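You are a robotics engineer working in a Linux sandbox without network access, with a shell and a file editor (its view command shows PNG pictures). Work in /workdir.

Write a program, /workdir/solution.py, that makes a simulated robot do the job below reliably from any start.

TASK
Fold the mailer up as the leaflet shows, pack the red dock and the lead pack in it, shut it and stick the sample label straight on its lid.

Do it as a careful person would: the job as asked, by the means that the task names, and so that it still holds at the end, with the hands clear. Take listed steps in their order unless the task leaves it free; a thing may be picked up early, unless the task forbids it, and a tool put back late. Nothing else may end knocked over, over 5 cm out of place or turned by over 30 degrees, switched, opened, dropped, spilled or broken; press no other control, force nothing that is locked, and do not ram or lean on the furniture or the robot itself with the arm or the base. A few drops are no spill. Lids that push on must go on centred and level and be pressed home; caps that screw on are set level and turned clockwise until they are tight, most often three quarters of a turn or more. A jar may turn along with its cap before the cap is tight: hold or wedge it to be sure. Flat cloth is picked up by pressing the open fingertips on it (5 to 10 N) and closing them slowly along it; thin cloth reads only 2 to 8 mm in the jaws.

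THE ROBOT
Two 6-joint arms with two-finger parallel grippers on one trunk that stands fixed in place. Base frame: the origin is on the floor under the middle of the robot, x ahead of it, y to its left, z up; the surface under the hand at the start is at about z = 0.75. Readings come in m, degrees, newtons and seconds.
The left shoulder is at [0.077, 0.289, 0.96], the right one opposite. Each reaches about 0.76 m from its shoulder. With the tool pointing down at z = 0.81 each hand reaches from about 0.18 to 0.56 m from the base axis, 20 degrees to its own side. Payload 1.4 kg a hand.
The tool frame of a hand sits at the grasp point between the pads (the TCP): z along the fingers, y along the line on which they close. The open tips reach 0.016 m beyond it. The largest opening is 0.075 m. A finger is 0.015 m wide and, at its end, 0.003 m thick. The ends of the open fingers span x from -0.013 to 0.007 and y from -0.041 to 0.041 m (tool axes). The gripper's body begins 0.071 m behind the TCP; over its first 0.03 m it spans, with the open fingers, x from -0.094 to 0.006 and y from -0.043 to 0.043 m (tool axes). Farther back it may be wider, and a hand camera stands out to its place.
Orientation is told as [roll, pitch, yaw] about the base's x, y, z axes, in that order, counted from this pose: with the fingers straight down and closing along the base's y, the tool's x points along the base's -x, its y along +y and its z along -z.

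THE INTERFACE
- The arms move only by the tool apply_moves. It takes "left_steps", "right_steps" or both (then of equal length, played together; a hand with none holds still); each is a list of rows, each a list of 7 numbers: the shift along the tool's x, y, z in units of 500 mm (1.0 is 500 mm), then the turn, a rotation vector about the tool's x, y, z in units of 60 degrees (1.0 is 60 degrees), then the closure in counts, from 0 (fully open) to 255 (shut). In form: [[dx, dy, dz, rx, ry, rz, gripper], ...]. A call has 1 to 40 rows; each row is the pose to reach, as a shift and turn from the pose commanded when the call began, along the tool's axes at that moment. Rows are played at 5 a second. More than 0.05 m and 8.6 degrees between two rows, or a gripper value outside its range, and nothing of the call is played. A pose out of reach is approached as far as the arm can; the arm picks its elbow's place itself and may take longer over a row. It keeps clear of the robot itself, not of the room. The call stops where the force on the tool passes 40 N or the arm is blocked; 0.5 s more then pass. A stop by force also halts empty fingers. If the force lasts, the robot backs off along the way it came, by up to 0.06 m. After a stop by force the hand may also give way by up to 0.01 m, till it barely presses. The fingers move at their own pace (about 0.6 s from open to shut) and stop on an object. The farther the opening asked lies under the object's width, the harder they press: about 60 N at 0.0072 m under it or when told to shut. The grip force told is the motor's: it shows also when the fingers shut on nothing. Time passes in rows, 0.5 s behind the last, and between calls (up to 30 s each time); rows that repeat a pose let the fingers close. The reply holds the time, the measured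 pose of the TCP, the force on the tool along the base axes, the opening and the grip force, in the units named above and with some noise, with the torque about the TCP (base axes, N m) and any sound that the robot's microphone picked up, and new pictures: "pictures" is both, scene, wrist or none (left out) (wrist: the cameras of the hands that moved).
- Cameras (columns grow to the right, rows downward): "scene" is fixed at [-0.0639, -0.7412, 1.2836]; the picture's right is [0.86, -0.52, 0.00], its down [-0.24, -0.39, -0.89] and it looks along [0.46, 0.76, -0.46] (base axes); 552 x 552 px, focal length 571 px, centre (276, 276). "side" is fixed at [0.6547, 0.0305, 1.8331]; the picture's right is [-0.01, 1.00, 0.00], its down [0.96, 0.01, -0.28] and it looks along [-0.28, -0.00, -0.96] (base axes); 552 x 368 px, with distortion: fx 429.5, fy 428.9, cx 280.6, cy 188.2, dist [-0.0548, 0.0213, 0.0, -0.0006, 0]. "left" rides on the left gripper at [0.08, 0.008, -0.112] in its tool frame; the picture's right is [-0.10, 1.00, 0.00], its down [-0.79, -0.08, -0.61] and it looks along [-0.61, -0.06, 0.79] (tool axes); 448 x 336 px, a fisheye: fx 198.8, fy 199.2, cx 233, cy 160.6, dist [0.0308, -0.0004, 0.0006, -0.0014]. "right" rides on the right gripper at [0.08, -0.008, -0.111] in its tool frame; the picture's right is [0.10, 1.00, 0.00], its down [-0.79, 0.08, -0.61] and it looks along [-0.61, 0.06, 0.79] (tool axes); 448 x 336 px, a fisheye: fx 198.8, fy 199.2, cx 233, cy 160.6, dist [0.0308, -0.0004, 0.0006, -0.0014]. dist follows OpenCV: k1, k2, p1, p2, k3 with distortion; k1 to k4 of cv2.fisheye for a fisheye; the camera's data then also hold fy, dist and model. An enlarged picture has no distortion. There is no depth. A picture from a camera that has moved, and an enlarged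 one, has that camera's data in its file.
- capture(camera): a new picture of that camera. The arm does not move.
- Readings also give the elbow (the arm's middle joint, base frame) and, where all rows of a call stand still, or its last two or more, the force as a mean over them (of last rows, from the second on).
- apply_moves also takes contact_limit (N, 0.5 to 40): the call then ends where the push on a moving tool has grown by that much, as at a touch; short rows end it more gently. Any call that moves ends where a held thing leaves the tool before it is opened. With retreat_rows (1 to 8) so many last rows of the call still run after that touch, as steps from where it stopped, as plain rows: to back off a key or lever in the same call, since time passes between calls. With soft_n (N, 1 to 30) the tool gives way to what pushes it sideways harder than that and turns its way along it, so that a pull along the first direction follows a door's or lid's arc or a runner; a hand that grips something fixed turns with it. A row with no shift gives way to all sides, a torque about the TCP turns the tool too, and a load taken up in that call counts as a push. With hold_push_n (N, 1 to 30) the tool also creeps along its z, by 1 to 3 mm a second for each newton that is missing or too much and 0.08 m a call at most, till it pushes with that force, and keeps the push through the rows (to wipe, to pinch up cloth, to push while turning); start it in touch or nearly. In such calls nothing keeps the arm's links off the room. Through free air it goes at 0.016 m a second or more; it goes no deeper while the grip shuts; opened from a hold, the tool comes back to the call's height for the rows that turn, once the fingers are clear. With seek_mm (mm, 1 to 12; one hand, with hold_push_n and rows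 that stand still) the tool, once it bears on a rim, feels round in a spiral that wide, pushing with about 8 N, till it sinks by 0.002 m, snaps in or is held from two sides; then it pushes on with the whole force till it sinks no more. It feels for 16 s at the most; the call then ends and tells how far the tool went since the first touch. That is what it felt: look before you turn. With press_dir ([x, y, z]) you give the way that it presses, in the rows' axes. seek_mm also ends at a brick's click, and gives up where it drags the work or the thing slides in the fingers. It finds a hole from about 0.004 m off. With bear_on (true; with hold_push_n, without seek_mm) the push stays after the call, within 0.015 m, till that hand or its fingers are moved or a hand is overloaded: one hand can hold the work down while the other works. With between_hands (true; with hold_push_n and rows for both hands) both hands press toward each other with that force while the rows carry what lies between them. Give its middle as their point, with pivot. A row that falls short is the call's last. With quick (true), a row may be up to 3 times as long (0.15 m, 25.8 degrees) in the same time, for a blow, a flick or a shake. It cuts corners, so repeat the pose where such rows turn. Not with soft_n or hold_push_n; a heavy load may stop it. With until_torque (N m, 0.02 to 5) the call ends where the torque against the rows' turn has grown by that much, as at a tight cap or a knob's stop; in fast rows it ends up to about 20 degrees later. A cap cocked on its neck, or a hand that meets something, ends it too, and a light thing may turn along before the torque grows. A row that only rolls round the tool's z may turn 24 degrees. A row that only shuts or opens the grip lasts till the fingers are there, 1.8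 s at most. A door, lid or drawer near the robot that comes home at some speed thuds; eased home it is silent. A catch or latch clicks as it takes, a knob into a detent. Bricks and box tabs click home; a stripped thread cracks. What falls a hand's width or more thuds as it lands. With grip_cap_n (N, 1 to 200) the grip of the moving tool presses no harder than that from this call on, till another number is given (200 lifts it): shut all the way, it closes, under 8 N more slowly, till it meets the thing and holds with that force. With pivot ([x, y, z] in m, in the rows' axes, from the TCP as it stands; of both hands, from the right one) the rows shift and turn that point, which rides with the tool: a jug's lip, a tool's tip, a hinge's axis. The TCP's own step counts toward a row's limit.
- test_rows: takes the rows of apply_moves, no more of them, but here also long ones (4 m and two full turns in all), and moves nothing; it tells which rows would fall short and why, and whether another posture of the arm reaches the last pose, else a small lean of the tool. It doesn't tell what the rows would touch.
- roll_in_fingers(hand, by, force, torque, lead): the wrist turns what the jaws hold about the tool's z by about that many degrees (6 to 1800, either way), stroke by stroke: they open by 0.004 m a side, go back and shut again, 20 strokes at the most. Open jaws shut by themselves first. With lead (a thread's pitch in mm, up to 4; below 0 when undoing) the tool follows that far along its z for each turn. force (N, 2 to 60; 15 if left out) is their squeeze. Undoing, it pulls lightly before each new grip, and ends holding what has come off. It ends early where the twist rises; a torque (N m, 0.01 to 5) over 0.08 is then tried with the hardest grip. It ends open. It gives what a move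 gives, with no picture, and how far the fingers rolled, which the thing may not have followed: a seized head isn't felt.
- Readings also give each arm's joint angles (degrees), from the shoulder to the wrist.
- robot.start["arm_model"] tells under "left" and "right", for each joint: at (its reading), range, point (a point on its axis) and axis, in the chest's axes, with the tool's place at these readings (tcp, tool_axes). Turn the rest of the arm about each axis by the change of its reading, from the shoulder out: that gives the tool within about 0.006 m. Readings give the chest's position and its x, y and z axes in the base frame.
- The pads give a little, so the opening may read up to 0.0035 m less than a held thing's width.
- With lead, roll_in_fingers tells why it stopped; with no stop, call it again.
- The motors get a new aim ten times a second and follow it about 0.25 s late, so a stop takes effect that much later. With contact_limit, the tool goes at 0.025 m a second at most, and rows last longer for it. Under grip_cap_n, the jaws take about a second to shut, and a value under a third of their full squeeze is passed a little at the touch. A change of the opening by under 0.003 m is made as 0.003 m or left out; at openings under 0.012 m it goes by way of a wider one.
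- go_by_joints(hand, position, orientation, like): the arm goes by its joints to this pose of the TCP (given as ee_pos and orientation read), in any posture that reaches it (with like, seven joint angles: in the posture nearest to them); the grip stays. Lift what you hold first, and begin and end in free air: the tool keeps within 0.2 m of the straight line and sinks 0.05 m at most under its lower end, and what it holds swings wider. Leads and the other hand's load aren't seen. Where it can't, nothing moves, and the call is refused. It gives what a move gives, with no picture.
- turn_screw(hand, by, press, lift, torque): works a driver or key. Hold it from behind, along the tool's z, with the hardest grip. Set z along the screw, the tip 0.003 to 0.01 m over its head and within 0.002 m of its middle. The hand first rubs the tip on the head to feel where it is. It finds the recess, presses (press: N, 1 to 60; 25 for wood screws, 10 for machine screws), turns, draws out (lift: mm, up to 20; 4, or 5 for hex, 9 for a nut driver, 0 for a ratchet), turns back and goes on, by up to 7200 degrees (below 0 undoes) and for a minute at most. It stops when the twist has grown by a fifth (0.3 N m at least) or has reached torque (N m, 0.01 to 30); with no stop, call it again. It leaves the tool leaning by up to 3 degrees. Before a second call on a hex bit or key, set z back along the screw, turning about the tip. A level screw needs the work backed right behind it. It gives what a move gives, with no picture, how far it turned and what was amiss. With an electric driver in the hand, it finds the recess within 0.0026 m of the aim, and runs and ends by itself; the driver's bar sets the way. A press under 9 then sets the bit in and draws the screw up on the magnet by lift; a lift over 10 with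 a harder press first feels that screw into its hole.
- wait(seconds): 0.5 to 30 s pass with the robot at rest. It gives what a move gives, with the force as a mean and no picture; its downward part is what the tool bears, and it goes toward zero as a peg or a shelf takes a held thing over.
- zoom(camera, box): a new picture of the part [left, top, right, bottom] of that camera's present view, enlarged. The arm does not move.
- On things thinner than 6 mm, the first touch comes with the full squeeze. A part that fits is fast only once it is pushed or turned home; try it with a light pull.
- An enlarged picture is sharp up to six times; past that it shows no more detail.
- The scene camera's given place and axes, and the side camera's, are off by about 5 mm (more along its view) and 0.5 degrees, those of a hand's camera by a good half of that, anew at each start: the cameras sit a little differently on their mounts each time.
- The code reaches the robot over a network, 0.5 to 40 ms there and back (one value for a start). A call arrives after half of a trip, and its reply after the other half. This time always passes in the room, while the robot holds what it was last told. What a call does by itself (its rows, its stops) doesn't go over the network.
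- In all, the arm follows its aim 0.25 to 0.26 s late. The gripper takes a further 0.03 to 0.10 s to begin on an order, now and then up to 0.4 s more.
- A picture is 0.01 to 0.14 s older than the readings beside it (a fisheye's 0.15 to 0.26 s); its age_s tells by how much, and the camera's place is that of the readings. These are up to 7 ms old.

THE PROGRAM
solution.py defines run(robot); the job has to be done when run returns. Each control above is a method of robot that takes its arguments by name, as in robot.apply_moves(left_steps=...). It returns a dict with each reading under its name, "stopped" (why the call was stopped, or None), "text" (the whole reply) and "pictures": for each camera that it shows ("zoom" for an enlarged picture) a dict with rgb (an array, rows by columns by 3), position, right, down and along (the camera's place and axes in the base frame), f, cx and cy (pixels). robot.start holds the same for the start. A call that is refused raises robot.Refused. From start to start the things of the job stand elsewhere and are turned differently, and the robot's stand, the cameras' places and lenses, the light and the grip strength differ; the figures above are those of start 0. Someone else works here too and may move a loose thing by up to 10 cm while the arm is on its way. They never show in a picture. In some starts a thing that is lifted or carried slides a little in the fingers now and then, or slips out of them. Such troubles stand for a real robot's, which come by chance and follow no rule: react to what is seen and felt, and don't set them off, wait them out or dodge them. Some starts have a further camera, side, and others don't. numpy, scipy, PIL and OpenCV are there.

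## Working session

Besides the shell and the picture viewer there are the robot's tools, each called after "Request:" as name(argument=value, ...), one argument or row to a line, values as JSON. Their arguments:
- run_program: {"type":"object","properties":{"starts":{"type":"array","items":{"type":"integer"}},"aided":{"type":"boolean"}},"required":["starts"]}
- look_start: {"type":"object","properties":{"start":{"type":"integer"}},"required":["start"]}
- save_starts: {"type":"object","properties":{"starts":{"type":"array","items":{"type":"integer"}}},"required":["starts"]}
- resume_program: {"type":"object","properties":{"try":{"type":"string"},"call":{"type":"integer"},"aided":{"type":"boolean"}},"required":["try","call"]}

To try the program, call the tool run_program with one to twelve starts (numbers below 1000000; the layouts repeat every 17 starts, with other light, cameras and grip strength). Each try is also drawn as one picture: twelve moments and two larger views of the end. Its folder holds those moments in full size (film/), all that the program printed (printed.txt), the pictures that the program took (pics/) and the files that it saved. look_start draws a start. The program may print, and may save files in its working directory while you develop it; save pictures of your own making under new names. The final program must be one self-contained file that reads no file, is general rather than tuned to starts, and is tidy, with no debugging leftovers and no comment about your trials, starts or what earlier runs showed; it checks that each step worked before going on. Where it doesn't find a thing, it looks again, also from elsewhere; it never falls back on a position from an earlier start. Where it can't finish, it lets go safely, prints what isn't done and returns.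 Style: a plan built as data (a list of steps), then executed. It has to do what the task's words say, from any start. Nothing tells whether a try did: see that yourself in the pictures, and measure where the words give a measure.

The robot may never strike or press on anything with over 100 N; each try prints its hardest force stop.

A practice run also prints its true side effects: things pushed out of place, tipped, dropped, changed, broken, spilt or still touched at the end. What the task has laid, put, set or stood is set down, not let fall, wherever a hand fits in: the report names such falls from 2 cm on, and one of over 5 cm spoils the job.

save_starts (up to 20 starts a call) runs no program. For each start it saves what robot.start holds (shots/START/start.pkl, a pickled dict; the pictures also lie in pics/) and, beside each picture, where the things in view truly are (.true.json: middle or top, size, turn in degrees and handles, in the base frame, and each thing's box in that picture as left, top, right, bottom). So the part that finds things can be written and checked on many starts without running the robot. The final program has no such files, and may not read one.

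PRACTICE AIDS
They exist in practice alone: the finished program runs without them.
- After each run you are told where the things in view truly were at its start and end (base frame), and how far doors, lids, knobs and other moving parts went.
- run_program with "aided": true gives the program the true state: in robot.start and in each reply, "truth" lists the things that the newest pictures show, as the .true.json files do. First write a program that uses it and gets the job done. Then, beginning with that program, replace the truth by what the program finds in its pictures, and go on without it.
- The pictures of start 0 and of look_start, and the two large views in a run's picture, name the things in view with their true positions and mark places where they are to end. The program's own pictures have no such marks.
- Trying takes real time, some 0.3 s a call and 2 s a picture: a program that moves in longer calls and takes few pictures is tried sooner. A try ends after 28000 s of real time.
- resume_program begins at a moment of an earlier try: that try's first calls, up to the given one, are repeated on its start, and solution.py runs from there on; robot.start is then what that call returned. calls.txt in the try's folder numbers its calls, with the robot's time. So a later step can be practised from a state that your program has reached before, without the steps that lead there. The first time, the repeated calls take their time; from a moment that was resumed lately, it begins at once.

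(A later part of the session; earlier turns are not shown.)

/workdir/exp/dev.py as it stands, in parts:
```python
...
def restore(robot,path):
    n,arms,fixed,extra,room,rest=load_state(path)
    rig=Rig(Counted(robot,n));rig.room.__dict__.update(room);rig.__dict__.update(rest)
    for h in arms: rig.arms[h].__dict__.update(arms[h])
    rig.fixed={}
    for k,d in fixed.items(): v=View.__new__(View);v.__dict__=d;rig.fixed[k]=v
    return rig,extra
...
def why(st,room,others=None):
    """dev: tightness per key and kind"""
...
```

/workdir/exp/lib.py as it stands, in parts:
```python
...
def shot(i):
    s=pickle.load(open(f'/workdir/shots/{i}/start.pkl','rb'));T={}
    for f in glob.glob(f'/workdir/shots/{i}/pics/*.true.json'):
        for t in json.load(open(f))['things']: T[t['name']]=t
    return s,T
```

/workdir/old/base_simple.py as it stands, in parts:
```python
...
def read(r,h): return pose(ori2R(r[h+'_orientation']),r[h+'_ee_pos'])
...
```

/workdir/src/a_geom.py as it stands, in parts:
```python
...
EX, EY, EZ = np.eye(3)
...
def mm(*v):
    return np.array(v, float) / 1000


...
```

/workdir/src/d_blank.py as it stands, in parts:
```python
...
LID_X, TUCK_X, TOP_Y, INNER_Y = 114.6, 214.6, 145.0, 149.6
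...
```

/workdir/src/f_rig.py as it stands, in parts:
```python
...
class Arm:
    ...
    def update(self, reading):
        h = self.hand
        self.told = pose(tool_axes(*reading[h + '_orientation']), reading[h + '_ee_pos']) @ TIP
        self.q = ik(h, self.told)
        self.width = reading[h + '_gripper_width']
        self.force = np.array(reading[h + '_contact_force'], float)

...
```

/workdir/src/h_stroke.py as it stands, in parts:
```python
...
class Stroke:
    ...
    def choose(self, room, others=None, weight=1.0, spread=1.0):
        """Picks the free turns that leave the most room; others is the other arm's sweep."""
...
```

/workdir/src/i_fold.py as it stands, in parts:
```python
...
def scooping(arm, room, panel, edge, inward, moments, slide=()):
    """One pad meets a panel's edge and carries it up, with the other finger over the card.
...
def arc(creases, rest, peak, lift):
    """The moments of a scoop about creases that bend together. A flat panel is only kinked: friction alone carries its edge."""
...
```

```bash
cd /workdir; cat src/i_fold.py
```

```text
# ---------------------------------------------------------------- folding
HOLD_N, SCOOP_GAP = 22.0, 0.05
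ANY_WAY = np.diag([25.0, 25.0, 55.0])


def panel_pose(room, panel, folds=None):
    return panel_poses(np.eye(4), {**room.folds, **(folds or {})})[panel]


def sprung(folds, kept=0.5):
    """The folds once the hand has let go."""
    return {name: np.sign(a) * np.clip(abs(a) - 22, 0, kept * abs(a)) for name, a in folds.items()}


def at_ease(arm, frame, point, lean=0.45):
    """Axes, in that frame, of a hand that points down and away from its shoulder."""
    outward = unit((apply(frame, point) - CHAIN[arm.hand][0][0]) * [1, 1, 0]) @ frame[:3, :3]
    return pointing(lean * outward - EZ, -outward)


def holding(rig, centre=(0, 0), play=(12, 20), force=HOLD_N):
    """The other hand's shut fingertips press the flat card on the bench during a stroke."""
    def hold(stroke):
        arm, states = rig.other(stroke.arm), [k['folds'] for k in stroke.keys]
        tips = dict(point=mm(*centre, 1.6), axes=at_ease(arm, rig.room.M, mm(*centre, 0)))
        parts = ([key(back=0.07, **tips), key(back=0.008, step=0.014, **tips)],
                 [key(push=-1.5 * EZ, step=0.002, **tips), key(push=-force * EZ, **tips)],
                 [key(push=-force * EZ, folds=folds, **tips) for folds in states[stroke.works:stroke.leaves][::-2][:3]],
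                 [key(push=-1.5 * EZ, folds=states[-1], **tips), key(back=0.07, step=0.015, folds=states[-1], **tips)])
        return Stroke(arm, rig.room.M, parts, (ANY_WAY, ()), ('bench',), [mm(play[0], 0, 0), mm(0, play[1], 0)])
    return hold


def perform(rig, strokes, holds, dwell=0, by_touch=False):
    """One hand holds the mailer down while the other plays the best of the strokes."""
    stroke, hold = plan_pair(rig.room, strokes, holds)
    arm, tight = stroke.arm, max(stroke.tight, hold.tight)
    if tight > 0.6 and rig.room.folds['front'] > 35 and make_room(rig, strokes):
        return
    if tight > 0.9:
        why(stroke, rig.room, Sweep(hold.bodies())), why(hold, rig.room, Sweep(stroke.bodies()))  # DEV
        raise Trouble('there is no room for both hands')
    rig.room.worked = stroke.keys[-1]['folds']
    rig.clear_way(arm, hold.bodies())
    hold.come(rig)
    hold.meet(rig)
    stroke.come(rig)
    rig.settle(arm, 0.0025, 2)
    near_shot(rig, arm)  # DEV
    stroke.meet(rig)
    if by_touch:
        rig.flush()
        stroke.offset = np.clip((arm.pose - arm.goal)[:3, 3], -0.005, 0.005)
        log('   offset', (stroke.offset @ rig.room.M[:3, :3] * 1e3).round(1))  # DEV
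    if stroke.work(rig):
        if dwell:
            rig.wait(dwell)
        stroke.leave(rig)
    else:
        rig.move(arm, arm.goal, max(arm.opening, 0.02))
        rig.rise(arm)
    rig.flush()
    rig.room.folds.update(rig.room.worked)
    hold.leave(rig)


def perform_alone(rig, strokes):
    stroke = best_of(strokes, rig.room)
    log('   plan', stroke.arm.hand, strokes.index(stroke), round(stroke.tight, 2), stroke.x.round(1))  # DEV
    if stroke.tight > 0.9:
        why(stroke, rig.room)  # DEV
        raise Trouble('there is no room for the hand')
    rig.clear_way(rig.other(stroke.arm), stroke.bodies())
    stroke.come(rig)
    rig.settle(stroke.arm, 0.002, 2)
    stroke.meet(rig)
    stroke.work(rig)
    stroke.leave(rig)


def scooping(arm, room, panel, edge, inward, moments, slide=()):
    """One pad meets a panel's edge and carries it up, with the other finger over the card.

    A moment gives the folds, how far the edge has climbed the pad, and the push along the card and across it."""
    along, foot, strokes = np.cross(EZ, inward), edge * [1, 1, 0], []
    start = apply(panel_pose(room, panel), foot)
    gained = np.clip(start[2], 0, 0.01)
    start, down = start - gained * EZ, (-2.0 if start[2] < 0.012 else 0.0) * EZ
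    for s in (1, -1):
        axes = pointing(np.tan(np.radians(4)) * inward - EZ, s * along)
        pad, before, work = dict(axes=axes, opening=SCOOP_GAP, finger=-np.sign(axes[:, 1] @ inward), half=PAD), start - 0.008 * inward, []
        for folds, climb, push, lift in moments:
            T = panel_pose(room, panel, folds)
            point, share = apply(T, foot) - max(climb / 1000, gained) * EZ, np.clip(2 * T[:3, 2] @ inward - 0.8, 0, 1)
            work.append(key(point, push=T[:3, :3] @ (push * inward + lift * EZ), folds=folds, share=share, ways=T[:3, 2], **pad))
        after = dict(pad, point=apply(panel_pose(room, panel, sprung(folds)), foot) - 0.012 * inward, share=share, folds=sprung(folds))
        parts = ([key(before, back=0.045, **pad), key(before + 0.008 * EZ, step=0.012, **pad)],
                 [key(before, push=down, step=0.002, **pad), key(start, push=moments[0][2] * inward + down, step=0.003, **pad)],
                 work, [key(back=-0.004, **after), key(back=0.03, step=0.014, **after)])
        strokes.append(Stroke(arm, room.M, parts, ([15 * inward], [20 * inward, 12 * along, 8 * EZ]), ('bench', panel), slide, 0.04))
    return strokes


def arc(creases, rest, peak, lift):
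    """The moments of a scoop about creases that bend together. A flat panel is only kinked: friction alone carries its edge."""
    if rest < 2.8:
        return [(dict.fromkeys(creases, a), 0, 3.0 + 0.085 * lift * a, lift * a / 20) for a in (6, 13, 20, 27)]
    angles = [a for a in (14, 25, 40, 56, 72, 90) if rest + 4 < a < peak - 6] + [peak]
    return [(dict.fromkeys(creases, a), np.interp(a, [45, 90], [0, 10]), np.interp(a, [25, 60], [1.2 + lift, 0]),
             lift * min(1, (a - rest) / 26)) for a in angles]


def raise_front(rig, peak=90):
    room = rig.room
    moments = arc(['front'], room.folds['front'], peak, 2.8)
    strokes = [stroke for arm in rig.arms.values()
               for stroke in scooping(arm, room, 'front', mm(-LID_X, arm.s * 36, 0), EX, moments, [mm(0, 8, 0)])]
    perform(rig, strokes, holding(rig, (12, 0)), by_touch=True)


def lift_wing(rig, side, peak=70):
    room, wing, s = rig.room, 'wing ' + side, SIDE[side]
    strokes = scooping(rig.arms[side], room, wing, mm(174, s * 128.1, 0), -s * EY, arc([wing], room.folds[wing], peak, 1.7), [mm(3, 0, 0)])
    perform(rig, strokes, holding(rig, (155, -s * 15)), by_touch=True)


def kink_side(rig, side):
    room, s, creases = rig.room, SIDE[side], ['top ' + side, 'inner ' + side]
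    moments = [(dict(zip(creases, folds)), 0, push, lift) for folds, push, lift in [((6, 6), 4.2, 0.6), ((13, 13), 5.6, 1.1), ((15, 24), 6.2, 1.4), ((14, 40), 5.5, 1.2)]]
    strokes = [stroke for x in (-24, 24) for stroke in
               scooping(rig.arms[side], room, creases[1], mm(x, s * 211.6, 0), -s * EY, moments, [mm(3, 0, 0)])]
    perform(rig, strokes, holding(rig, (0, -s * 15), (5, 20)), by_touch=True)


def pinching(arm, room, panel, point, inward, moments, turns=(0,), slide=()):
    """The pads take a panel by its faces, from its edge, and lead it through the moments (folds, push, way)."""
    strokes, after = [], {**sprung(moments[-1][0], 0.58), panel: room.folds[panel]}
    for s in (1, -1):
        for turn in turns:
            fingers = rot(EZ, turn) @ inward
            pads = dict(point=point, axes=pointing(fingers, s * np.cross(EZ, fingers)), half=NO_PUSH, toward=inward)
            first, last = dict(pads, moved=panel_pose(room, panel)), dict(pads, moved=panel_pose(room, panel, after), folds=after)
            between = {name: (a + after[name]) / 2 for name, a in moments[-1][0].items()}
            parts = ([key(opening=0.024, back=back, step=0.008, **first) for back in (0.06, 0.0)], [key(**first)] * 4,
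                     [key(folds=folds, push=push * way, ways=way, moved=panel_pose(room, panel, folds), **pads) for folds, push, way in moments],
                     [key(folds=between, moved=panel_pose(room, panel, between), **pads), key(**last)]
                     + [key(opening=0.024, back=back, step=0.01, **last) for back in (0.0, 0.0, 0.06)])
            strokes.append(Stroke(arm, room.M, parts, ([15 * EZ], ()), (panel,), slide, 0.06))
    return strokes


def raise_back(rig, side, peak=158, lid=-103):
    room, wing, s = rig.room, 'wing ' + side, SIDE[side]
    angles = [a for a in (8, 25, 50, 75, 98, 120, 138) if room.folds['back'] + 4 < a < peak - 6] + [peak]
    moments = [({'back': a, 'lid': min(room.folds['lid'], np.interp(a, [20, peak], [0, lid]))}, np.interp(a, [0, 45], [0, 4.5]), rot(-EY, a) @ EZ)
               for a in angles]
    strokes = pinching(rig.arms[side], room, wing, mm(170, s * 102, 0.8), -s * EY, moments, (25 * s,))
    perform(rig, strokes, holding(rig, (-28, -s * 20), (4, 20)), dwell=12, by_touch=True)


def on_face(room, panel, spot, folds):
    """The part of a key that puts the fingers against a panel's outer face."""
    T = panel_pose(room, panel, folds)
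    return dict(point=apply(T, spot), toward=T[:3, 2], against=PANEL_SLABS[list(PANELS).index(panel)] @ inv(T))


def pressing(arm, room, panel, spot, peak, force, axes, slide=(), reach=0.07, freedom=1.0):
    """The shut fingers, turned like axes(angle), push a standing panel round its crease, to the peak angle and back."""
    rest = room.folds[panel]
    after = {panel: max(rest, 0.55 * peak)}

    def at(angle, **more):
        return key(axes=axes(angle), share=np.clip((angle - rest) / (peak - rest), 0, 1), **on_face(room, panel, spot, {panel: angle}), **more)
    work = []
    for angle in np.linspace(rest, peak, int((peak - rest) / 22) + 2)[1:]:
        way = panel_pose(room, panel, {panel: angle})[:3, 2]
        work.append(at(angle, folds={panel: angle}, push=force * np.interp(angle - rest, [0, 20, 100], [0, 0.5, 1]) * way, ways=way))
    clear = after[panel] - 22
    parts = ([at(rest - 15, back=0.07), at(rest - 15, back=0.035, step=0.014), at(rest - 15, step=0.01)], [], work,
             [at(a, folds={panel: max(a, after[panel])}, step=0.01) for a in np.linspace(peak, clear, 4)[1:]]
             + [at(clear, folds=after, back=0.06, step=0.014)])
    return Stroke(arm, room.M, parts, (freedom * ANY_WAY, 0.5 * ANY_WAY), (panel,), slide, reach)


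def overfold_front(rig, peak=147):
    room = rig.room
    strokes = [pressing(arm, room, 'front', mm(-101, arm.s * 38, 0), peak, 3.6, lambda _: at_ease(arm, room.M, mm(-60, 0, 0), 0.6), [mm(0, 8, 0)])
               for arm in rig.arms.values()]
    perform(rig, strokes, holding(rig, (32, 0), (4, 28), 14), dwell=15)


def fold_ear(rig, end, side, peak=152):
    """The ear is pushed low down and with the very tips, which leaves its wall standing."""
    room, s, arm, ear = rig.room, SIDE[side], rig.arms[side], end + ' ear ' + side
    spot, strokes = mm(65 if end == 'back' else -65, s * 112, 0), []
    for swing in (-1, 0, 1):
        def axes(angle):
            fingers, toward = unit([0.2, -s * np.interp(angle, [20, 110], [0.9 if end == 'back' else 0.4, 0.3]), -1]), panel_pose(room, ear, {ear: angle})[:3, 2]
            fingers += max(0, np.interp(angle, [0, 60], [0.1, 0.42]) - fingers @ toward) * toward
            return pointing(fingers, rot(EZ, swing * np.interp(angle, [30, 140], [20, 70])) @ -EX)
        strokes.append(pressing(arm, room, ear, spot, peak, 1.4, axes, reach=0.025, freedom=0.5))
    perform(rig, strokes, holding(rig, (0, -s * 30), (5, 15), 14), dwell=8)


def right_wall(rig, end):
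    """Pressing an ear down on the floor stands its wall upright."""
    room, strokes = rig.room, []
    for side, arm in rig.arms.items():
        ear, spot = end + ' ear ' + side, mm(112 if end == 'back' else -112, arm.s * 95, 0.8)
        for camera in (EY, -EY):
            def at(angle, **more):
                axes = pointing(at_ease(arm, room.M, spot * [0.3, 0.8, 0], 0.25)[:, 2], camera)
                return key(apply(panel_pose(room, ear, {end: angle}), spot), axes, half=NO_PUSH, folds={end: angle}, **more)
            parts = ([at(room.folds[end], back=0.045), at(room.folds[end], back=0.01)], [], [at(92, push=-3 * EZ, step=0.003)],
                     [at(87), at(87, back=0.045)])
            strokes.append(Stroke(arm, room.M, parts, ([8 * EX, 8 * EY, 15 * EZ], ()), (ear,)))
    perform_alone(rig, strokes)


def from_above(room, panel, spot, camera, lean, folds=None):
    """The part of a key that puts a standing panel between the pads, leaning in its plane."""
    T = panel_pose(room, panel, folds)
    along = unit(np.cross(EZ, T[:3, 2]))
    along *= np.sign(along @ camera)
    return dict(point=apply(T, spot), axes=pointing(along * (along @ lean) - unit(EZ - T[2, 2] * T[:3, 2]), along), half=NO_PUSH, folds=folds)


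def carry(rig, M):
    """Slides the mailer to another place by its front wall."""
    room, strokes = rig.room, []
    moves = blend(np.eye(4), inv(room.M) @ M, [0.5, 1.0])
    for arm in rig.arms.values():
        for camera in (EY, -EY):
            pads = from_above(room, 'front', mm(-96, arm.s * 28, 0.8), camera, at_ease(arm, room.M, mm(-51, 0, 0), 0.3)[:, 2])
            there = dict(pads, moved=moves[-1], folds={'floor': moves[-1]})
            parts = ([key(opening=0.024, back=back, **pads) for back in (0.06, 0.0)], [key(**pads)] * 4,
                     [key(**dict(pads, moved=D, folds={'floor': D})) for D in moves],
                     [key(opening=0.024, back=back, step=0.01, **there) for back in (0.0, 0.0, 0.06)])
            strokes.append(Stroke(arm, room.M, parts, ([15 * EX], ()), ('front',), reach=0.04))
    perform_alone(rig, strokes)
    room.M = M


def place(X):
    """Places for the mailer round the one where both hands work at ease."""
    return flat_pose(0.385 + 0.04 * X[..., 0], 0.05 * X[..., 1], 8 * X[..., 2])


def make_room(rig, strokes=()):
    """Moves the mailer to where it lies free and one of the strokes has room. False if it lies as well as it can."""
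    room = rig.room
    rim = placed_edges(all_poses(np.eye(4), room.folds), slice(None, None, 3))[0]
    ideal, things = copy.copy(room), copy.copy(room)
    ideal.M, ideal.things, things.M = place(np.zeros(3)), {}, None
    if strokes:
        stroke = best_of([s.placed(ideal.M) for s in strokes], ideal)
        arm, poses = stroke.arm, inv(ideal.M) @ stroke.poses()

    def cost(X):
        points = apply(place(X), rim[None])
        apart = slab_distances(np.array(list(room.things.values())), points.reshape(-1, 3)).min(0).reshape(len(X), -1)
        apart = np.minimum(apart.min(1), room.free_bench(points[:, rim[:, 2] < 0.03]).min(1))
        total = (np.maximum(0.018 - apart, 0) / 0.005) ** 2 + (X ** 2).sum(1)
        if strokes:
            q = ik(arm.hand, place(X)[:, None] @ poses)
            balls = arm_balls(arm.hand, q, stroke.openings).reshape(-1, len(RADII), 3)
            total += 12 * np.maximum(things.crowding(balls, touching=('bench',)).reshape(len(X), -1), strain(q - arm.offset)).max(1) ** 2
        return total
    here = np.array([(room.M[0, 3] - 0.385) / 0.04, room.M[1, 3] / 0.05, yaw_of(room.M) / 8])
    lowest, x = search(cost, 3, here, count=30, spread=1.5)
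    log('   place', round(lowest, 1), round(cost(here[None])[0], 1), place(x)[:2, 3], round(8 * x[2]))  # DEV
    if lowest > cost(here[None])[0] - 1.5:
        return False
    carry(rig, place(x))
    return True


def side_folds(side, outer, rolled):
    top = max(12, rolled - 125)
    return {'outer ' + side: outer, 'top ' + side: top, 'inner ' + side: rolled - top}


# Rolling a side in: the outer wall, both upper creases, the fingertip's place on the inner wall,
# the hand's lean outward and toward the robot, the jaws' slack, and the push inward and upward.
ROLL = [(4, 60, 42, 32, 23, None, 0.9, 1.6), (24, 60, 42, 28, 23, None, 0.6, 1.2), (48, 60, 42, 20, 23, None, 0.3, 0.9),
        (68, 60, 42, 14, 23, 12, 0.1, 0.3), (83, 66, 41, 12, 23, 13, 0.1, -0.8), (85, 86, 40, 12, 23, 11, 0.1, -1.6),
        (87, 104, 39, 12, 25, 5, 0.5, -2.0), (90, 122, 39, 11, 28, 0, 1.5, -2.2), (90, 142, 41, 8, 31, 0, 1.8, -2.4),
        (90, 160, 45, 4, 35, 0, 1.8, -2.4), (90, 174, 50, 0, 38, 1, 1.2, -1.5)]
PALM = mm(5, 0, -76)


def rolling(arm, room, side):
    """One finger gets under the kinked side flap, lifts it and rolls it over, while the other one keeps the outer wall up.

    Then it lays the inner wall against the ears, where the slot is, and the palm presses the tab home."""
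    s, inner = SIDE[side], 'inner ' + side
    outer, rolled, inward = room.folds['outer ' + side], room.folds['top ' + side] + room.folds[inner], -s * EY

    def axes(outward, backward):
        return rot(-s * EX, outward) @ rot(-EY, backward) @ DOWN
    finger, work = -s, []
    for a, b, r, outward, backward, slack, push, lift in ROLL:
        if a > outer:
            folds, R, x = side_folds(side, a, max(b, rolled + 10)), axes(outward, backward), np.interp(backward, [23, 38], [0, 18])
            face = on_face(room, inner, mm(x, s * (INNER_Y + r), 0), folds)
            span = finger * R[:, 1] @ (face['point'] - apply(panel_pose(room, 'outer ' + side, folds), mm(x, s * TOP_Y, 0)))
            work.append(key(axes=R, opening=SHUT if slack is None else max(span, 0) + slack / 1000, finger=finger, half=PAD,
                            folds=folds, push=push * inward + lift * EZ, ways=[inward, EZ][int(a > 86):], share=1 - a / 90, **face))
    wall = dict(axes=R, finger=finger, half=NO_PUSH, folds=folds)
    for z, out, down in [(15, 2.5, 0), (10, 3.5, 4), (9, 3.5, 14), (9, 3.5, 24)]:
        push = np.r_[-out * inward - down * EZ, np.cross(R @ PALM, -down * EZ)]
        work.append(key(mm(x, s * 76, z), opening=0.012, push=push, step=0.002, **wall))
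    edge = apply(panel_pose(room, inner), mm(0, s * 213, 0))
    low = dict(axes=axes(30, 23), point=edge - min(edge[2], 0.019) * EZ, share=1)
    before, down = dict(low, point=low['point'] - 0.012 * inward), (-1.5 if edge[2] < 0.018 else 0.0) * EZ
    parts = ([key(back=0.06, **before), key(back=0.012, step=0.012, **before)],
             [key(push=down, step=0.005, **before), key(push=down + inward, **dict(low, point=low['point'] + 0.018 * inward))], work,
             [key(mm(x, s * y, z), opening=opening, step=0.012, **wall) for y, z, opening in [(72, 14, 0.013), (66, 22, 0.026), (66, 90, 0.026)]])
    return Stroke(arm, room.M, parts, ((), [15 * EY, 3 * EX, 10 * EZ]), ('bench', 'front ear ' + side, 'back ear ' + side, *folds), (), 0.11)


def roll_side(rig, side):
    perform(rig, [rolling(rig.arms[side], rig.room, side)], holding(rig, (-5, -SIDE[side] * 38), (12, 10), 16), dwell=1)
```

```bash
cd /workdir; cat exp/dev.py exp/k1.py exp/lib.py; cat mk.sh dr.sh sum.sh last.sh ed.py mont.py; cat dry.py
```

```text
import pickle, os
np.set_printoptions(precision=3, suppress=True, linewidth=170)
def save(name,img): cv2.imwrite(name+'.png',np.ascontiguousarray(img[...,::-1]))
def fzoom(rig,cn,p,rad,name=None):
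    V=rig.fixed[cn]
    u,v=V.project(p);k=V.f[0]*rad/np.linalg.norm(p-V.T[:3,3]);a=V.size[0]/V.size[1]
    r=rig.call('zoom',camera=cn,box=[int(max(0,u-k*a)),int(max(0,v-k)),int(min(V.size[0],u+k*a)),int(min(V.size[1],v+k))])
    if name: save(name,r['pictures']['zoom']['rgb'])
    return r
SHORT={'front wall':'front','back wall':'back','lid':'lid','tuck flap':'tuck'}
for _s in SIDE:
    SHORT.update({_s+' front ear':'front ear '+_s,_s+' back ear':'back ear '+_s,_s+' lid wing':'wing '+_s,_s+' outer wall':'outer '+_s,_s+' wall top':'top '+_s,_s+' inner wall':'inner '+_s})
def tfolds(r):
    return {SHORT.get(t['name'][7:],t['name']):t['now'] for t in r.get('truth',[]) if 'now' in t and t['name'].startswith('mailer')}
def tM(r):
    for t in r.get('truth',[]):
        if t['name']=='mailer': return t['centre'],t['yaw']+90,t['tilt']
def abbr(k): return ''.join(w[0] for w in k.split()).upper() if ' ' in k else k
def tstr(r): return ' '.join('%s=%.0f'%(abbr(k),v) for k,v in sorted(tfolds(r).items()) if abs(v)>0.7)+' M=%s'%(tM(r),)
SEEN={};LASTM=[None]
class Counted:
    def __init__(s,robot,n=0): s.robot=robot;s.n=n;s.last='';s.start=robot.start;s.Refused=robot.Refused
    def __getattr__(s,k):
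        f=getattr(s.robot,k)
        def g(**kw):
            s.n+=1;s.last=k;r=f(**kw);SEEN.update(tfolds(r));LASTM[0]=true_M(r) if true_M(r) is not None else LASTM[0]
            return r
        return g
def state_of(rig,extra={}):
    rest={k:v for k,v in rig.__dict__.items() if k not in('robot','reply','arms','left','right','room','fixed')}
    fixed={k:{n:x for n,x in v.__dict__.items() if n not in('rgb','smooth')} for k,v in getattr(rig,'fixed',{}).items()}
    return pickle.dumps((rig.robot.n,{h:a.__dict__ for h,a in rig.arms.items()},fixed,extra,rig.room.__dict__,rest))
AUTO={};_call=Rig.call
def _logged(rig,name,**kw):
    r=_call(rig,name,**kw)
    if 'left_ee_pos' in r: AUTO[rig.robot.n]=state_of(rig)
    return r
Rig.call=_logged
def checkpoint(rig,name,**extra):
    rig.flush()
    if rig.robot.last not in('apply_moves','wait'): rig.wait(0.5)
    open('ck_%s.pkl'%name,'wb').write(state_of(rig,extra))
    log('CK',name,'call',rig.robot.n)
def load_state(path):
    if '@' in path: d,n=path.split('@');return pickle.loads(pickle.load(open('/workdir/runs/%s/auto.pkl'%d,'rb'))[int(n)])
    return pickle.load(open('/workdir/runs/'+path,'rb'))
def restore(robot,path):
    n,arms,fixed,extra,room,rest=load_state(path)
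    rig=Rig(Counted(robot,n));rig.room.__dict__.update(room);rig.__dict__.update(rest)
    for h in arms: rig.arms[h].__dict__.update(arms[h])
    rig.fixed={}
    for k,d in fixed.items(): v=View.__new__(View);v.__dict__=d;rig.fixed[k]=v
    return rig,extra
def true_M(r):
    T={t['name']:t for t in r.get('truth',[])}
    if 'mailer' not in T: return None
    c=T['mailer']['centre'];yaws=[T['mailer']['yaw']+90]
    for n,o in(('front wall',90),('back wall',-90),('left outer wall',0),('right outer wall',180)):
        if 'mailer '+n in T: a=T['mailer '+n]['axis'];yaws.append(yaws[0]+wrap(np.degrees(np.arctan2(a[1],a[0]))-o-yaws[0]))
    return flat_pose(c[0],c[1],np.mean(yaws))
def true_look(rig,expect={}):
    """aided stand-in for the cameras"""
    rig.flush();r=rig.reply if SEEN else rig.call('capture',camera='scene')
    if not r.get('truth'): rig.room.folds.update(expect);return
    f=SEEN;M=LASTM[0]
    rig.room.folds.update({**{k:0 for k in PANELS if k!="floor"},**rig.room.folds,**f})
    if M is not None:
        if not hasattr(rig,'tfix'): rig.tfix=inv(M)@rig.room.M;rig.tworld=rig.room.M@inv(M)
        rig.room.M=rig.tworld@M
    log('== @%d t%.0f'%(rig.robot.n,rig.reply['t']),' '.join('%s=%.0f'%(abbr(k),v) for k,v in sorted(rig.room.folds.items()) if abs(v)>1.5),'M',(rig.room.M[:2,3]*1e3).round(),round(float(yaw_of(rig.room.M)),1))
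def hand_pose(p,fingers,camera):
    z=unit(fingers);x=unit(np.asarray(camera,float)-z*(z@np.asarray(camera,float)))
    return pose(np.array([x,np.cross(z,x),z]).T,mm(*p))
def at(T,p): return pose(T[:3,:3],mm(*p))
def rel(M,a): return ((inv(M)@a.pose)[:3,3]*1e3).round(1)
WATCH=[]
def layout(i):
    import json,glob
    return {t['name']:t for f in glob.glob('/workdir/shots/%d/pics/*.true.json'%i) for t in json.load(open(f))['things']}
def true_things(rig):
    if "feeder" in rig.room.things: return
    """dev: obstacles of a start from the saved truth"""
    L=[layout(i) for i in range(17)]
    T=min(L,key=lambda T:norm(rig.room.M[:2,3]-T['mailer']['centre'][:2])+0.002*abs(yaw_of(rig.room.M)-T['mailer']['yaw']-90) if 'mailer' in T else 9)
    for n,m in(('red dock','dock'),('lead pack','pack'),('sample tray','tray'),('sample label','label')):
        if n in T: t=T[n];rig.room.things[m]=block(getattr(rig,'tworld',np.eye(4))@flat_pose(*t['centre'][:2],t['yaw']),*t['size'][:2],0,t['foot_top_z'][1]-TABLE_Z)
    t=T['sample label'];y=wrap(t['yaw']+90-yaw_of(rig.room.M),180)+yaw_of(rig.room.M)
    rig.room.things['feeder']=block(getattr(rig,'tworld',np.eye(4))@flat_pose(*t['centre'][:2],y)@shift(mm(40,0,0)),0.115,0.105,0,0.075)
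def home(rig):
    for a in rig.arms.values():
        if gap(a.goal,home_pose(a))[0]>0.01: rig.travel(a,home_pose(a))
def ang(rig,*names): f=SEEN;return '/'.join('%.0f'%f.get(n,-99) for n in names)
def why(st,room,others=None):
    """dev: tightness per key and kind"""
    arm=st.arm;log('why',arm.hand,st.x.round(1))
    for n,(k,T,push) in enumerate(zip(st.keys,st.poses(st.x[None]),st.pushes)):
        q=ik(arm.hand,T);b=arm_balls(arm.hand,q,k['opening']);led=q-arm.offset+give(arm.hand,q,push)
        tc=st.touching if st.meets<=n<len(st.keys)-1 else ();c=room.crowding(b,k['folds'],tc,st.reach)[0];w=''
        if c>0.4:
            bb=np.repeat(b,len(RADII),0);bb[~np.eye(len(RADII),dtype=bool)]=[0.4,0,2];cc=room.crowding(bb,k['folds'],tc,st.reach);j=cc.argmax();w='ball%d@%s'%(j,(apply(inv(room.M),b[0,j])*1e3).round())
        s=max(strain(q-arm.offset)[0],strain(led)[0]);o=others.crowding(b)[0] if others else 0
        if max(c,s,o)>0.4: log('  key',n,'room %.1f %s strain %.1f %s other %.1f'%(c,w,s,np.degrees(q[0]).round() if s>0.4 else '',o))
def log(*a):
    with open('log.txt','a') as f: print(*a,file=f)
def _one_thread():
    import ctypes
    cv2.setNumThreads(1)
        for f in('scipy_openblas_set_num_threads64_','scipy_openblas_set_num_threads','openblas_set_num_threads64_','openblas_set_num_threads'):
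            if hasattr(ctypes.CDLL(l),f): getattr(ctypes.CDLL(l),f)(1)
_one_thread()
def run(robot):
    import traceback
    try: main(robot)
    except Exception: log(''.join(l for l in traceback.format_exc().splitlines(True) if not l.strip().startswith(('~','^')))[-500:])
    pickle.dump(AUTO,open('auto.pkl','wb'))
def dump(rig,name,clues,**more):
    for c in clues: c.view.smooth=None
    pickle.dump(dict(views=[c.view.__dict__ for c in clues],balls=np.concatenate([arm_balls(a.hand,ik(a.hand,a.pose),a.width) for a in rig.arms.values()]),room=rig.room.__dict__,seen=dict(SEEN),trueM=LASTM[0],**more),open('%s_%03d.pkl'%(name,rig.robot.n),'wb'))
def near_shot(rig,arm):
    rig.move(arm,arm.goal);dump(rig,'near',[clues_of(rig,rig.hand_view(arm))],tip=arm.pose)
def step(rig,name,f,expect={}):
    log('##',name);rig.room.worked={};f();dump(rig,'look',watch(rig),step=name);true_look(rig,expect if rig.room.worked else {});rig.wait(0.5)
Room.free_bench=lambda room,P:apply(inv(room.first),P.reshape(-1,3))[:,0].reshape(P.shape[:-1])+0.135
def chain(rig):
    room=rig.room;F=room.folds
    def until(name,f,expect,ok,n=3):
        for k in range(n+1):
            if ok(): return
            step(rig,name,f,expect)
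        if not ok(): raise Trouble(name)
    WATCH[:]=['front','back']
    until('front',lambda:raise_front(rig),{'front':45},lambda:F['front']>35,4)
    until('over',lambda:overfold_front(rig),{'front':88},lambda:F['front']>82 or F['front ear left']>20,2)
    if F['back']<20: step(rig,'room',lambda:make_room(rig))
    until('wing',lambda:lift_wing(rig,'left'),{'wing left':36},lambda:F['wing left']>28,4)
    until('back',lambda:raise_back(rig,'left'),{'back':84,'lid':-54,'back ear left':-12,'back ear right':-12},lambda:F['back']>72 or F['front ear left']>20,2)
    for side in SIDE:
        for end in('front','back'):
            e=end+' ear '+side;until(e,lambda:fold_ear(rig,end,side),{e:88},lambda:F[e]>78,2)
    for end in('front','back'):
        if F[end]<83: step(rig,'right '+end,lambda:right_wall(rig,end),{end:86})
    for side in SIDE:
        if F['outer '+side]>80: continue
        until('kink',lambda:kink_side(rig,side),{'inner '+side:20},lambda:F['top '+side]+F['inner '+side]>14)
        until('roll',lambda:roll_side(rig,side),{'outer '+side:90,'top '+side:93,'inner '+side:87},lambda:F['outer '+side]>80,1)
def main(robot):
    if RESUME: rig,X=restore(robot,RESUME)
    else: rig=Rig(Counted(robot));calibrate(rig)
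    if not hasattr(rig.room,'first'): rig.room.first=rig.room.M
    true_look(rig);true_things(rig)
    chain(rig)
import glob,pickle,json,os,time,sys
for _f in sorted(glob.glob('/workdir/src/[a-x]_*.py')): exec(compile(open(_f).read(),_f,'exec'))
exec(open('/workdir/exp/dev.py').read())
def shot(i):
    s=pickle.load(open(f'/workdir/shots/{i}/start.pkl','rb'));T={}
    for f in glob.glob(f'/workdir/shots/{i}/pics/*.true.json'):
        for t in json.load(open(f))['things']: T[t['name']]=t
    return s,T
#!/bin/bash
# ./mk.sh exp/x.py [RUN@call] : library + dev helpers + experiment
cd /workdir; cat src/[a-x]_*.py exp/dev.py $1 > solution.py; echo "RESUME='$2'" >> solution.py; python3 -m py_compile solution.py
#!/bin/bash
# dr.sh exp ck : build and dry-run
./mk.sh $1 $2; rm -f /tmp/dry/log.txt; python3 dry.py $2; grep -v '^     \|offset' /tmp/dry/log.txt | tail -${3:-12} | cut -c1-150
#!/bin/bash
# sum.sh RUNPREFIX [n] : short form of the logs
for d in /workdir/runs/$1*; do echo "--- ${d##*/}"; grep -v '^     \|offset\|^   plan\|^  File\|^    [a-z]\|stops so far' $d/log.txt | awk '/^## /{s=$2" "$3" "$4;next} /^== /{print s,$0;s="";next} {print}' | tail -${2:-40} | cut -c1-170; done
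#!/bin/bash
ls -d /workdir/runs/*/ | sort -V | tail -n ${1:-1} | head -1
def sub(f,*pairs):
    s=open(f).read()
    for a,b in pairs:
        assert a in s,(f,a)
        s=s.replace(a,b)
    open(f,'w').write(s)
def block(f,first,nxt,new):
    s=open(f).read();a=s.index(first);b=s.index(nxt,a+1) if nxt else len(s)
    open(f,'w').write(s[:a]+new+s[b:])
import sys
from PIL import Image, ImageDraw
def mont(files,out,cols,scale=1.0,label=True):
    ims=[Image.open(f).convert('RGB') for f in files]
    ims=[i.resize((int(i.width*scale),int(i.height*scale)),Image.LANCZOS) for i in ims]
    w=max(i.width for i in ims);h=max(i.height for i in ims)
    rows=(len(ims)+cols-1)//cols
    M=Image.new('RGB',(w*cols,h*rows))
    d=ImageDraw.Draw(M)
    for k,i in enumerate(ims):
        M.paste(i,((k%cols)*w,(k//cols)*h))
        if label: d.text(((k%cols)*w+3,(k//cols)*h+3),files[k].replace('runs/','').replace('pics/','')[-34:],fill=(255,255,0))
    M.save(out)
if __name__=='__main__':
    mont(sys.argv[4:],sys.argv[1],int(sys.argv[2]),float(sys.argv[3]))
"""dry.py RUN/ck.pkl : runs solution.py on an ideal fake robot (reach check only)"""
import sys,pickle,io,contextlib,traceback,os
import numpy as np
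G={'__name__':'sol'};exec(compile(open('/workdir/solution.py').read(),'solution.py','exec'),G)
globals().update({k:G[k] for k in('fk','ik','pose','rv','Rotation','DOWN','FRICTION','BACKLASH')})
n,arms,fixed,extra,*_=G['load_state'](sys.argv[1])
S=pickle.load(open('/workdir/shots/9/start.pkl','rb'))
class Fake:
    class Refused(Exception): pass
    def __init__(s):
        s.q={h:a['q'].copy() for h,a in arms.items()};s.t=0;s.w={h:a['width'] for h,a in arms.items()};s.start=s.reply()
    def reply(s):
        r={'text':'','stopped':None,'t':s.t,'truth':[],'pictures':dict(S['pictures'],zoom=S['pictures']['scene'])}
        for h,q in s.q.items():
            T=fk(h,q)@G['inv'](G['TIP']);r[h+'_ee_pos']=T[:3,3];r[h+'_orientation']=Rotation.from_matrix(T[:3,:3]@DOWN).as_euler('xyz',degrees=True)
            r[h+'_joint angles']=np.insert(np.degrees(q),2,0);r[h+'_gripper_width']=s.w[h];r[h+'_contact_force']=r[h+'_mean force']=r[h+'_torque']=[0,0,0];r[h+'_gripper_force']=0
        return r
    def apply_moves(s,**k):
        for h in s.q:
            if h+'_steps' in k:
                rows=np.array(k[h+'_steps']);assert len(rows)<=40
                Ds=[np.eye(4)]+[pose(rv(np.radians(60*r[3:6])),0.5*r[:3]) for r in rows]
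                for A,B in zip(Ds,Ds[1:]):
                    d,a=G['gap'](A,B)
                    if d>0.05 or a>8.6: print('ROW TOO LONG',h,d,a)
                s.w[h]=0.075*(1-rows[-1,6]/255);n=len(rows)
                s.q[h]=RIG[0].arms[h].aim.copy()
        s.t+=0.5+0.2*n
        return s.reply()
    def __getattr__(s,k): return lambda **kw:s.reply()
RIG=[];_i=G['Rig'].__init__
def init(self,*a): _i(self,*a);RIG[:]=[self]
G['Rig'].__init__=init
os.makedirs('/tmp/dry',exist_ok=True);os.chdir('/tmp/dry')
f=Fake();out=io.StringIO()
try:
    with contextlib.redirect_stdout(out): G['run'](f)
    print('dry ok, t=%.0f'%f.t, out.getvalue()[-int(sys.argv[2]):] if len(sys.argv)>2 else '')
except Exception: print(out.getvalue()[-300:]);print(''.join(traceback.format_exc().splitlines(True)[3:])[-700:])
for l in out.getvalue().splitlines():
    if 'TOO LONG' in l or 'CLASH' in l: print(l)
```

```bash
cd /workdir; for s in 3 18; do echo "--- $s"; cut -c1-150 runs/060_start$s/log.txt | head -40; done; ls runs/060_start3; echo; cut -c1-150 runs/052_start3/log.txt | head -30;  cut -c1-150 runs/051_start3/log.txt | head -30
```

```text
--- 3
cal 12 2 1.4807769151150088
fixed True
fixed True
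== @30 t40  M [378.  46.] -4.1
## front
   plan left 0 1 0.34 [-2.4 -0.2  0.2 -0.2  1.3] 0.07 [ 0.5  0.   0.3  0.1 -0.1]
   offset [-1.9  1.1  1.2]
     4 @37 [-3.  1. -1.] [0.] 6 [6] 6/0 w 50 50
     5 @38 [-15.   1.  -5.] [-0.4] 0 [13] 0/0 w 50 50
     6 @39 [-51.   2. -17.] [-1.9] 0 [20] 0/0 w 50 50
== @44 t61  M [378.  46.] -4.0
## front
   plan left 3 1 0.71 [-2.3 -0.2  0.4 -0.1  1.5] 0.19 [ 0.4 -0.2  0.2 -0.1 -0.4]
   offset [-0.6  1.4  1.3]
     4 @52 [-2.  0. -1.] [0.] 6 [6] 6/0 w 50 50
     5 @53 [-3. -0. -0.] [-0.4] 12 [13] 12/0 w 51 50
     6 @54 [-62.   5. -29.] [-0.6] 0 [20] 0/0 w 50 50
== @59 t84  M [378.  46.] -4.0
## front
   plan left 0 1 0.35 [-2.3 -0.3  0.1 -0.   1.4] 0.09 [ 0.4  0.  -0.2  0.  -0.2]
   offset [-3.6  1.3  1.2]
     4 @67 [-5.  0. -2.] [0.] 6 [6] 6/0 w 50 50
     5 @68 [-28.   3. -10.] [-0.6] 0 [13] 0/0 w 50 50
== @73 t103  M [378.  46.] -4.0
## front
   plan left 0 1 0.37 [-2.2 -0.  -0.2 -0.3  1.3] 0.13 [ 0.3 -0.   0.  -0.1 -0.5]
   offset [-2.1  1.6  1.3]
     4 @81 [-4.  0. -2.] [0.] 6 [6] 6/0 w 50 50
     5 @82 [-18.   1.  -6.] [-0.5] 0 [13] 0/0 w 50 50
     6 @83 [-49.   2. -16.] [-2.5] 0 [20] 0/0 w 50 50
== @88 t124  M [379.  46.] -4.0
## front
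   plan left 0 1 0.34 [-2.3 -0.   0.1 -0.3  1.4] 0.0 [ 0.5  0.1  0.   0.  -0.3]
   offset [-2.9  1.1  1.3]
     4 @96 [-4.  0. -2.] [0.] 6 [6] 6/0 w 50 50
     5 @97 [-17.   1.  -5.] [-0.5] 0 [13] 0/0 w 50 50
     6 @98 [-52.   2. -18.] [-2.1] 0 [20] 0/0 w 50 50
== @103 t144  M [379.  46.] -4.0
Traceback (most recent call last):
  File "solution.py", line 1694, in run
--- 18
cal 12 2 1.223521480839567
fixed True
fixed True
== @30 t39  M [476.  19.] -57.6
## front
   plan left 0 1 0.4 [-0.7 -0.2 -0.5 -0.   0.2] 0.08 [ 0.3  0.   0.2  0.2 -0.1]
   offset [6.9 1.5 5. ]
     4 @35 [-29.  -3.  -8.] [0.] -0 [6] -0/0 w 51 50
== @40 t57  M [476.  19.] -57.6
## front
   plan left 0 1 0.45 [-0.8  0.   0.   0.1  0.4] 0.23 [ 0.3  0.2  0.2  0.  -0. ]
   offset [ 2.9 -1.2 -2.3]
     4 @47 [-23.   4.  -2.] [0.] 0 [6] 0/0 w 51 50
     5 @48 [-30.   1.   1.] [-0.9] 0 [13] 0/0 w 51 50
== @53 t77  M [476.  19.] -57.6
## front
   plan left 0 1 0.3 [-0.8 -0.3 -0.2 -0.1  0.4] 0.14 [ 0.4  0.2  0.  -0.   0.1]
   offset [ 3.1 -0.4 -3.1]
     4 @59 [-13.  -1.  -2.] [0.] 1 [6] 1/0 w 51 50
     5 @60 [-31.  -1.  -2.] [-0.8] 1 [13] 1/0 w 51 50
== @65 t96  M [476.  19.] -57.6
## front
   plan left 0 1 0.29 [-0.8 -0.2 -0.2  0.   0.4] 0.2 [ 0.3  0.3 -0.1  0.1  0. ]
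   offset [ 3.   2.2 -3.4]
     4 @71 [-21.  -5.  -6.] [0.] 1 [6] 1/0 w 51 50
     5 @72 [-33.  -6.  -3.] [-1.8] 1 [13] 1/0 w 51 50
== @77 t115  M [476.  19.] -57.6
## front
   plan left 0 1 0.34 [-0.6 -0.1  0.   0.   0.4] 0.0 [ 0.3  0.2  0.2 -0.2 -0.2]
   offset [ 2.6  0.2 -2.5]
     4 @83 [-24.  -3.  -5.] [0.] 1 [6] 1/0 w 51 50
     5 @84 [-30.  -3.   0.] [-1.7] 1 [13] 1/0 w 51 50
== @89 t134  M [476.  19.] -57.6
Traceback (most recent call last):
  File "solution.py", line 1694, in run
    try: main(robot)
  File "solution.py", line 1732, in main
    chain(rig)
  File "solution.py", line 1713, in chain
    until('front',lambda:raise_front(rig),{'front':45},lambda:F['front']>35,4)
auto.pkl
calls.txt
film
film.png
log.txt
look_044.pkl
look_059.pkl
look_073.pkl
look_088.pkl
look_103.pkl
near_035.pkl
near_050.pkl
near_065.pkl
near_079.pkl
near_094.pkl
pics
printed.txt
solution.py

cal 12 2 1.6348095653273058
== @30 t40  M [378.  46.] -4.0
## front
   plan left 0 0.0 [-0.2  0.1  0.1 -0.  -0. ] 0.03 [ 1.3  1.2  0.5  0.3 -0.1]
   offset [0.8 1.1 1. ]
     4 @33 [-0. -0.  4.] [0.] 3 [6] 3/0 w 50 50
     5 @34 [-1. -0.  1.] [1.4] 12 [13] 12/0 w 50 50
     6 @35 [-2. -0.  1.] [1.7] 20 [20] 20/0 w 50 50
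     7 @36 [-3. -0. -1.] [1.7] 28 [27] 28/0 w 50 50
== @38 t58 front=9 M [378.  46.] -4.0
## front
   plan left 0 0.0 [-0.6 -0.3 -0.2 -0.   0. ] 0.0 [ 1.   1.5 -0.1  0.1 -0.4]
   offset [0.1 1.  0.8]
     4 @41 [0. 0. 3.] [0.] 8 [14] 8/0 w 50 50
     5 @42 [ 0. -0.  1.] [0.8] 20 [25] 20/0 w 50 50
     6 @43 [-1. -0. -3.] [1.1] 40 [40] 40/0 w 50 50
     7 @44 [-3. -0. -3.] [0.7] 59 [56] 59/0 w 50 50
     8 @45 [-9.  0. -4.] [0.3] 81 [72] 81/0 w 50 50
     9 @46 [-4.  1. -1.] [-0.7] 96 [90] 96/0 w 50 50
     9 @47 [-4.  1. -1.] [-1.1] 96 [90] 96/0 w 50 50
     9 @48 [-2.  1. -1.] [-1.5] 94 [90] 94/0 w 50 50
== @50 t79 front=49 M [378.  46.] -4.0
## over
   plan right 1 0.0 [-0.1 -0.1  0.2  0.1  0.1  0.1  0. ] 0.0 [-0.8  0.8 -0.  -0.1  0.8]
     3 @54 [-6. -1.  1.] [0.] 79 [69.] 79/0 w 0 0
     4 @55 [-2. -0. -0.] [-0.5] 94 [88.] 94/0 w 0 0
     5 @56 [1. 1. 1.] [-0.8] 109 [108.] 109/0 w 0 0
     6 @57 [2. 6. 4.] [-0.7] 130 [127.] 130/0 w 0 0
     7 @58 [7. 7. 0.] [-0.9] 143 [147.] 143/0 w 0 0
     7 @59 [5. 7. 2.] [0.2] 146 [147.] 146/0 w 0 0
cal 12 2 1.6112826999493093
== t40  M [378.  46.] -4.1
CK cal call 30
## front
   plan left 0 0.07 [-0.3 -0.  -0.3  0.1  0.1] 0.03 [ 1.   1.3  0.2  0.5 -0.6]
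   offset [0.8 1.3 1.2]
     4 @35 [-0. -0.  3.] [0.] 3 [6]  w 51 50
     5 @36 [-1. -0.  1.] [1.4] 12 [13]  w 51 50
     6 @37 [-2. -0.  1.] [1.7] 19 [20]  w 51 50
     7 @38 [-4. -0. -3.] [1.7] 30 [27]  w 51 50
     7 @39 [-5. -0. -4.] [0.9] 32 [27]  w 51 50
     7 @40 [-5. -0. -4.] [-0.2] 32 [27]  w 51 50
== t60 front=9 M [378.  46.] -4.1
## front
   plan left 0 0.04 [ 0.  -0.4 -0.2  0.   0.1] 0.0 [ 1.3  1.3  0.2  0.4 -0.4]
   offset [1.2 0.3 1.2]
     4 @45 [ 0. -0.  3.] [0.] 9 [14]  w 50 50
     5 @46 [ 0. -1.  0.] [0.9] 23 [25]  w 51 50
     6 @47 [-2. -3. -3.] [0.9] 42 [40]  w 50 50
     7 @48 [-2. -4. -1.] [0.3] 59 [56]  w 50 50
     8 @49 [-6. -2. -2.] [0.1] 78 [72]  w 50 50
     9 @50 [-3. -2.  0.] [-0.5] 96 [90]  w 50 50
     9 @51 [-3. -2.  0.] [-0.9] 95 [90]  w 50 50
== t80 front=48 M [378.  46.] -4.1
## over
   plan right 1 0.0 [-0.2 -0.2  0.3  0.2 -0.1  0.1  0.1] 0.0 [-0.9  0.9 -0.4  0.1  0.6]
     3 @57 [-4.  0.  2.] [0.] 75 [68.] -0 w 0 0
     4 @58 [-1.  2.  1.] [-0.3] 90 [87.] -0 w 0 0
     5 @59 [3. 6. 4.] [-0.3] 106 [107.] -0 w 0 0
     6 @60 [3. 8. 5.] [-0.1] 129 [126.] -0 w 0 0
```

```bash
cd /workdir; cat > /tmp/t1.py <<'E'
exec(open('/workdir/exp/lib.py').read())
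log=print
class R: 
    start=shot(3)[0];Refused=Exception
for ck in ('060_start3@30','060_start18@30'):
    rig,_=restore(R,ck);d=pickle.load(open(sorted(glob.glob('/workdir/runs/'+ck.split('@')[0]+'/near*'))[0],'rb'));rig.room.__dict__.update(d['room']);room=rig.room
    moments = arc(['front'], 0, 90, 2.8)
    strokes = [stroke for arm in rig.arms.values() for stroke in scooping(arm, room, 'front', mm(-LID_X, arm.s * 36, 0), EX, moments, [mm(0, 8, 0)])]
    for s in strokes:
        why(s,room);s.choose(room);print('->',s.cost,s.tight,s.x)
    print([np.degrees(a.offset) for a in rig.arms.values()])
E
python3 /tmp/t1.py | cut -c1-130 | awk '/key/{n++; if(n>3) next} /^why/{n=0} {print}'; grep -n trunk -A12 old/*.py | head -40; tail -5 runs/060_start8/log.txt; grep '!' runs/060_start8/log.txt
```

```text
why left [0. 0. 0. 0. 0.]
-> 0.0 0.0 [0. 0. 0. 0. 0.]
why left [0. 0. 0. 0. 0.]
  key 0 room 0.0  strain 1.3 [ 38.  12. 133.  32.  92. 124.] other 0.0
  key 1 room 0.0  strain 1.3 [ 38.  19. 135.  23.  92. 124.] other 0.0
  key 2 room 0.0  strain 1.3 [ 38.  20. 136.  21.  92. 124.] other 0.0
-> 0.38972918874168483 0.4156755569028454 [-2.157  0.196  0.338 -0.648  0.981]
why right [0. 0. 0. 0. 0.]
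  key 0 room 0.0  strain 3.4 [ 54.  25. 115.  38.  93. 148.] other 0.0
  key 1 room 0.0  strain 3.4 [ 53.  30. 117.  31.  93. 147.] other 0.0
  key 2 room 0.0  strain 3.4 [ 53.  31. 117.  29.  93. 147.] other 0.0
-> 12.102992763180767 3.03571581352929 [ 1.665  1.205 -0.011  0.947 -1.777]
why right [0. 0. 0. 0. 0.]
-> 0.0 0.0 [0. 0. 0. 0. 0.]
[array([ 1.458, -2.351,  1.742, -1.984,  0.85 ,  2.407]), array([-0.565, -2.217,  2.042,  0.155, -0.157,  0.488])]
why left [0. 0. 0. 0. 0.]
  key 0 room 0.0  strain 1.0 [  29.   35.   98.   43.   88. -119.] other 0.0
  key 1 room 0.0  strain 0.9 [  29.   40.   99.   37.   88. -119.] other 0.0
  key 2 room 0.0  strain 0.9 [  29.   41.  100.   36.   88. -119.] other 0.0
-> 0.47558555325783664 0.5067950910232306 [ 1.954 -0.102  0.019  0.302 -1.328]
why left [0. 0. 0. 0. 0.]
-> 0.0 0.0 [0. 0. 0. 0. 0.]
why right [0. 0. 0. 0. 0.]
  key 0 room 0.0  strain 4.3 [  52.   52.   68.   62.   94. -160.] other 0.0
  key 1 room 0.0  strain 4.3 [  52.   55.   71.   55.   94. -160.] other 0.0
  key 2 room 0.0  strain 4.3 [  52.   56.   71.   54.   94. -160.] other 0.0
-> 23.460374226213183 4.2509736596642185 [ 1.807  0.268 -0.506 -0.952 -2.071]
why right [0. 0. 0. 0. 0.]
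  key 0 room 0.0  strain 2.8 [49. 86.  1. 94. 94. 17.] other 0.0
  key 1 room 0.0  strain 2.6 [49. 89.  4. 88. 94. 16.] other 0.0
  key 2 room 0.0  strain 2.6 [49. 90.  4. 87. 94. 16.] other 0.0
-> 0.01527510370327941 0.0 [ 0.689  0.003  0.158 -0.03   0.09 ]
[array([ 1.465, -1.034, -0.179, -3.642, -1.298, -1.416]), array([-1.454, -1.704,  0.846,  0.269,  0.557, -2.692])]
    self.flush()
  File "solution.py", line 663, in flush
    raise Trouble('a move fell short: %s' % (reply['stopped'] or 'out of reach'))
<run_path>.Trouble: a move fell short: out of reach

   ! 22 right hand out of reach, approached as far as the arm can: row 7 (row 7: the arm would meet the robot's body; short by 0.003 m and 1.0 degrees)
```

```bash
cd /workdir; ./sum.sh 060_start19 12; ls runs/060_start19/film runs/060_start18/pics | head -60
```

```text
--- 060_start19
   place 2.1 21.6 [ 0.416 -0.057] -4
room   == @95 t162 front=85 M [417. -59.] -3.8
wing   == @111 t181 front=85 WL=28 M [417. -59.] -3.8
   place 21.1 241.6 [0.349 0.116] 7
back   == @121 t204 BEL=3 front=71 WL=28 M [350.  61.] -14.8
   place 20.0 439.7 [0.345 0.118] 7
back   == @130 t223 front=68 WL=28 M [339.  61.] -13.8
   place 20.5 494.4 [0.353 0.109] 9
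back   == @140 t243 front=71 WL=28 M [345.  49.] -9.0
Traceback (most recent call last):
<run_path>.Trouble: back

runs/060_start18/pics:
000_left.json
000_left.png
000_right.json
000_right.png
000_scene.json
000_scene.png
000_side.json
000_side.png
002_scene.json
002_scene.png
003_side.json
003_side.png
005_left.json
005_left.png
008_left.json
008_left.png
009_zoom.json
009_zoom.png
011_left.json
011_left.png
014_left.json
014_left.png
016_left.json
016_left.png
019_left.json
019_left.png
021_right.json
021_right.png
024_right.json
024_right.png
025_zoom.json
025_zoom.png
027_right.json
027_right.png
029_right.json
029_right.png
032_right.json
032_right.png
034_right.json
034_right.png
040_left.json
040_left.png
047_left.json
047_left.png
048_right.json
048_right.png
049_zoom.json
049_zoom.png
055_left.json
055_left.png
063_left.json
063_left.png
064_right.json
064_right.png
065_zoom.json
065_zoom.png
070_left.json
070_left.png
077_left.json
```

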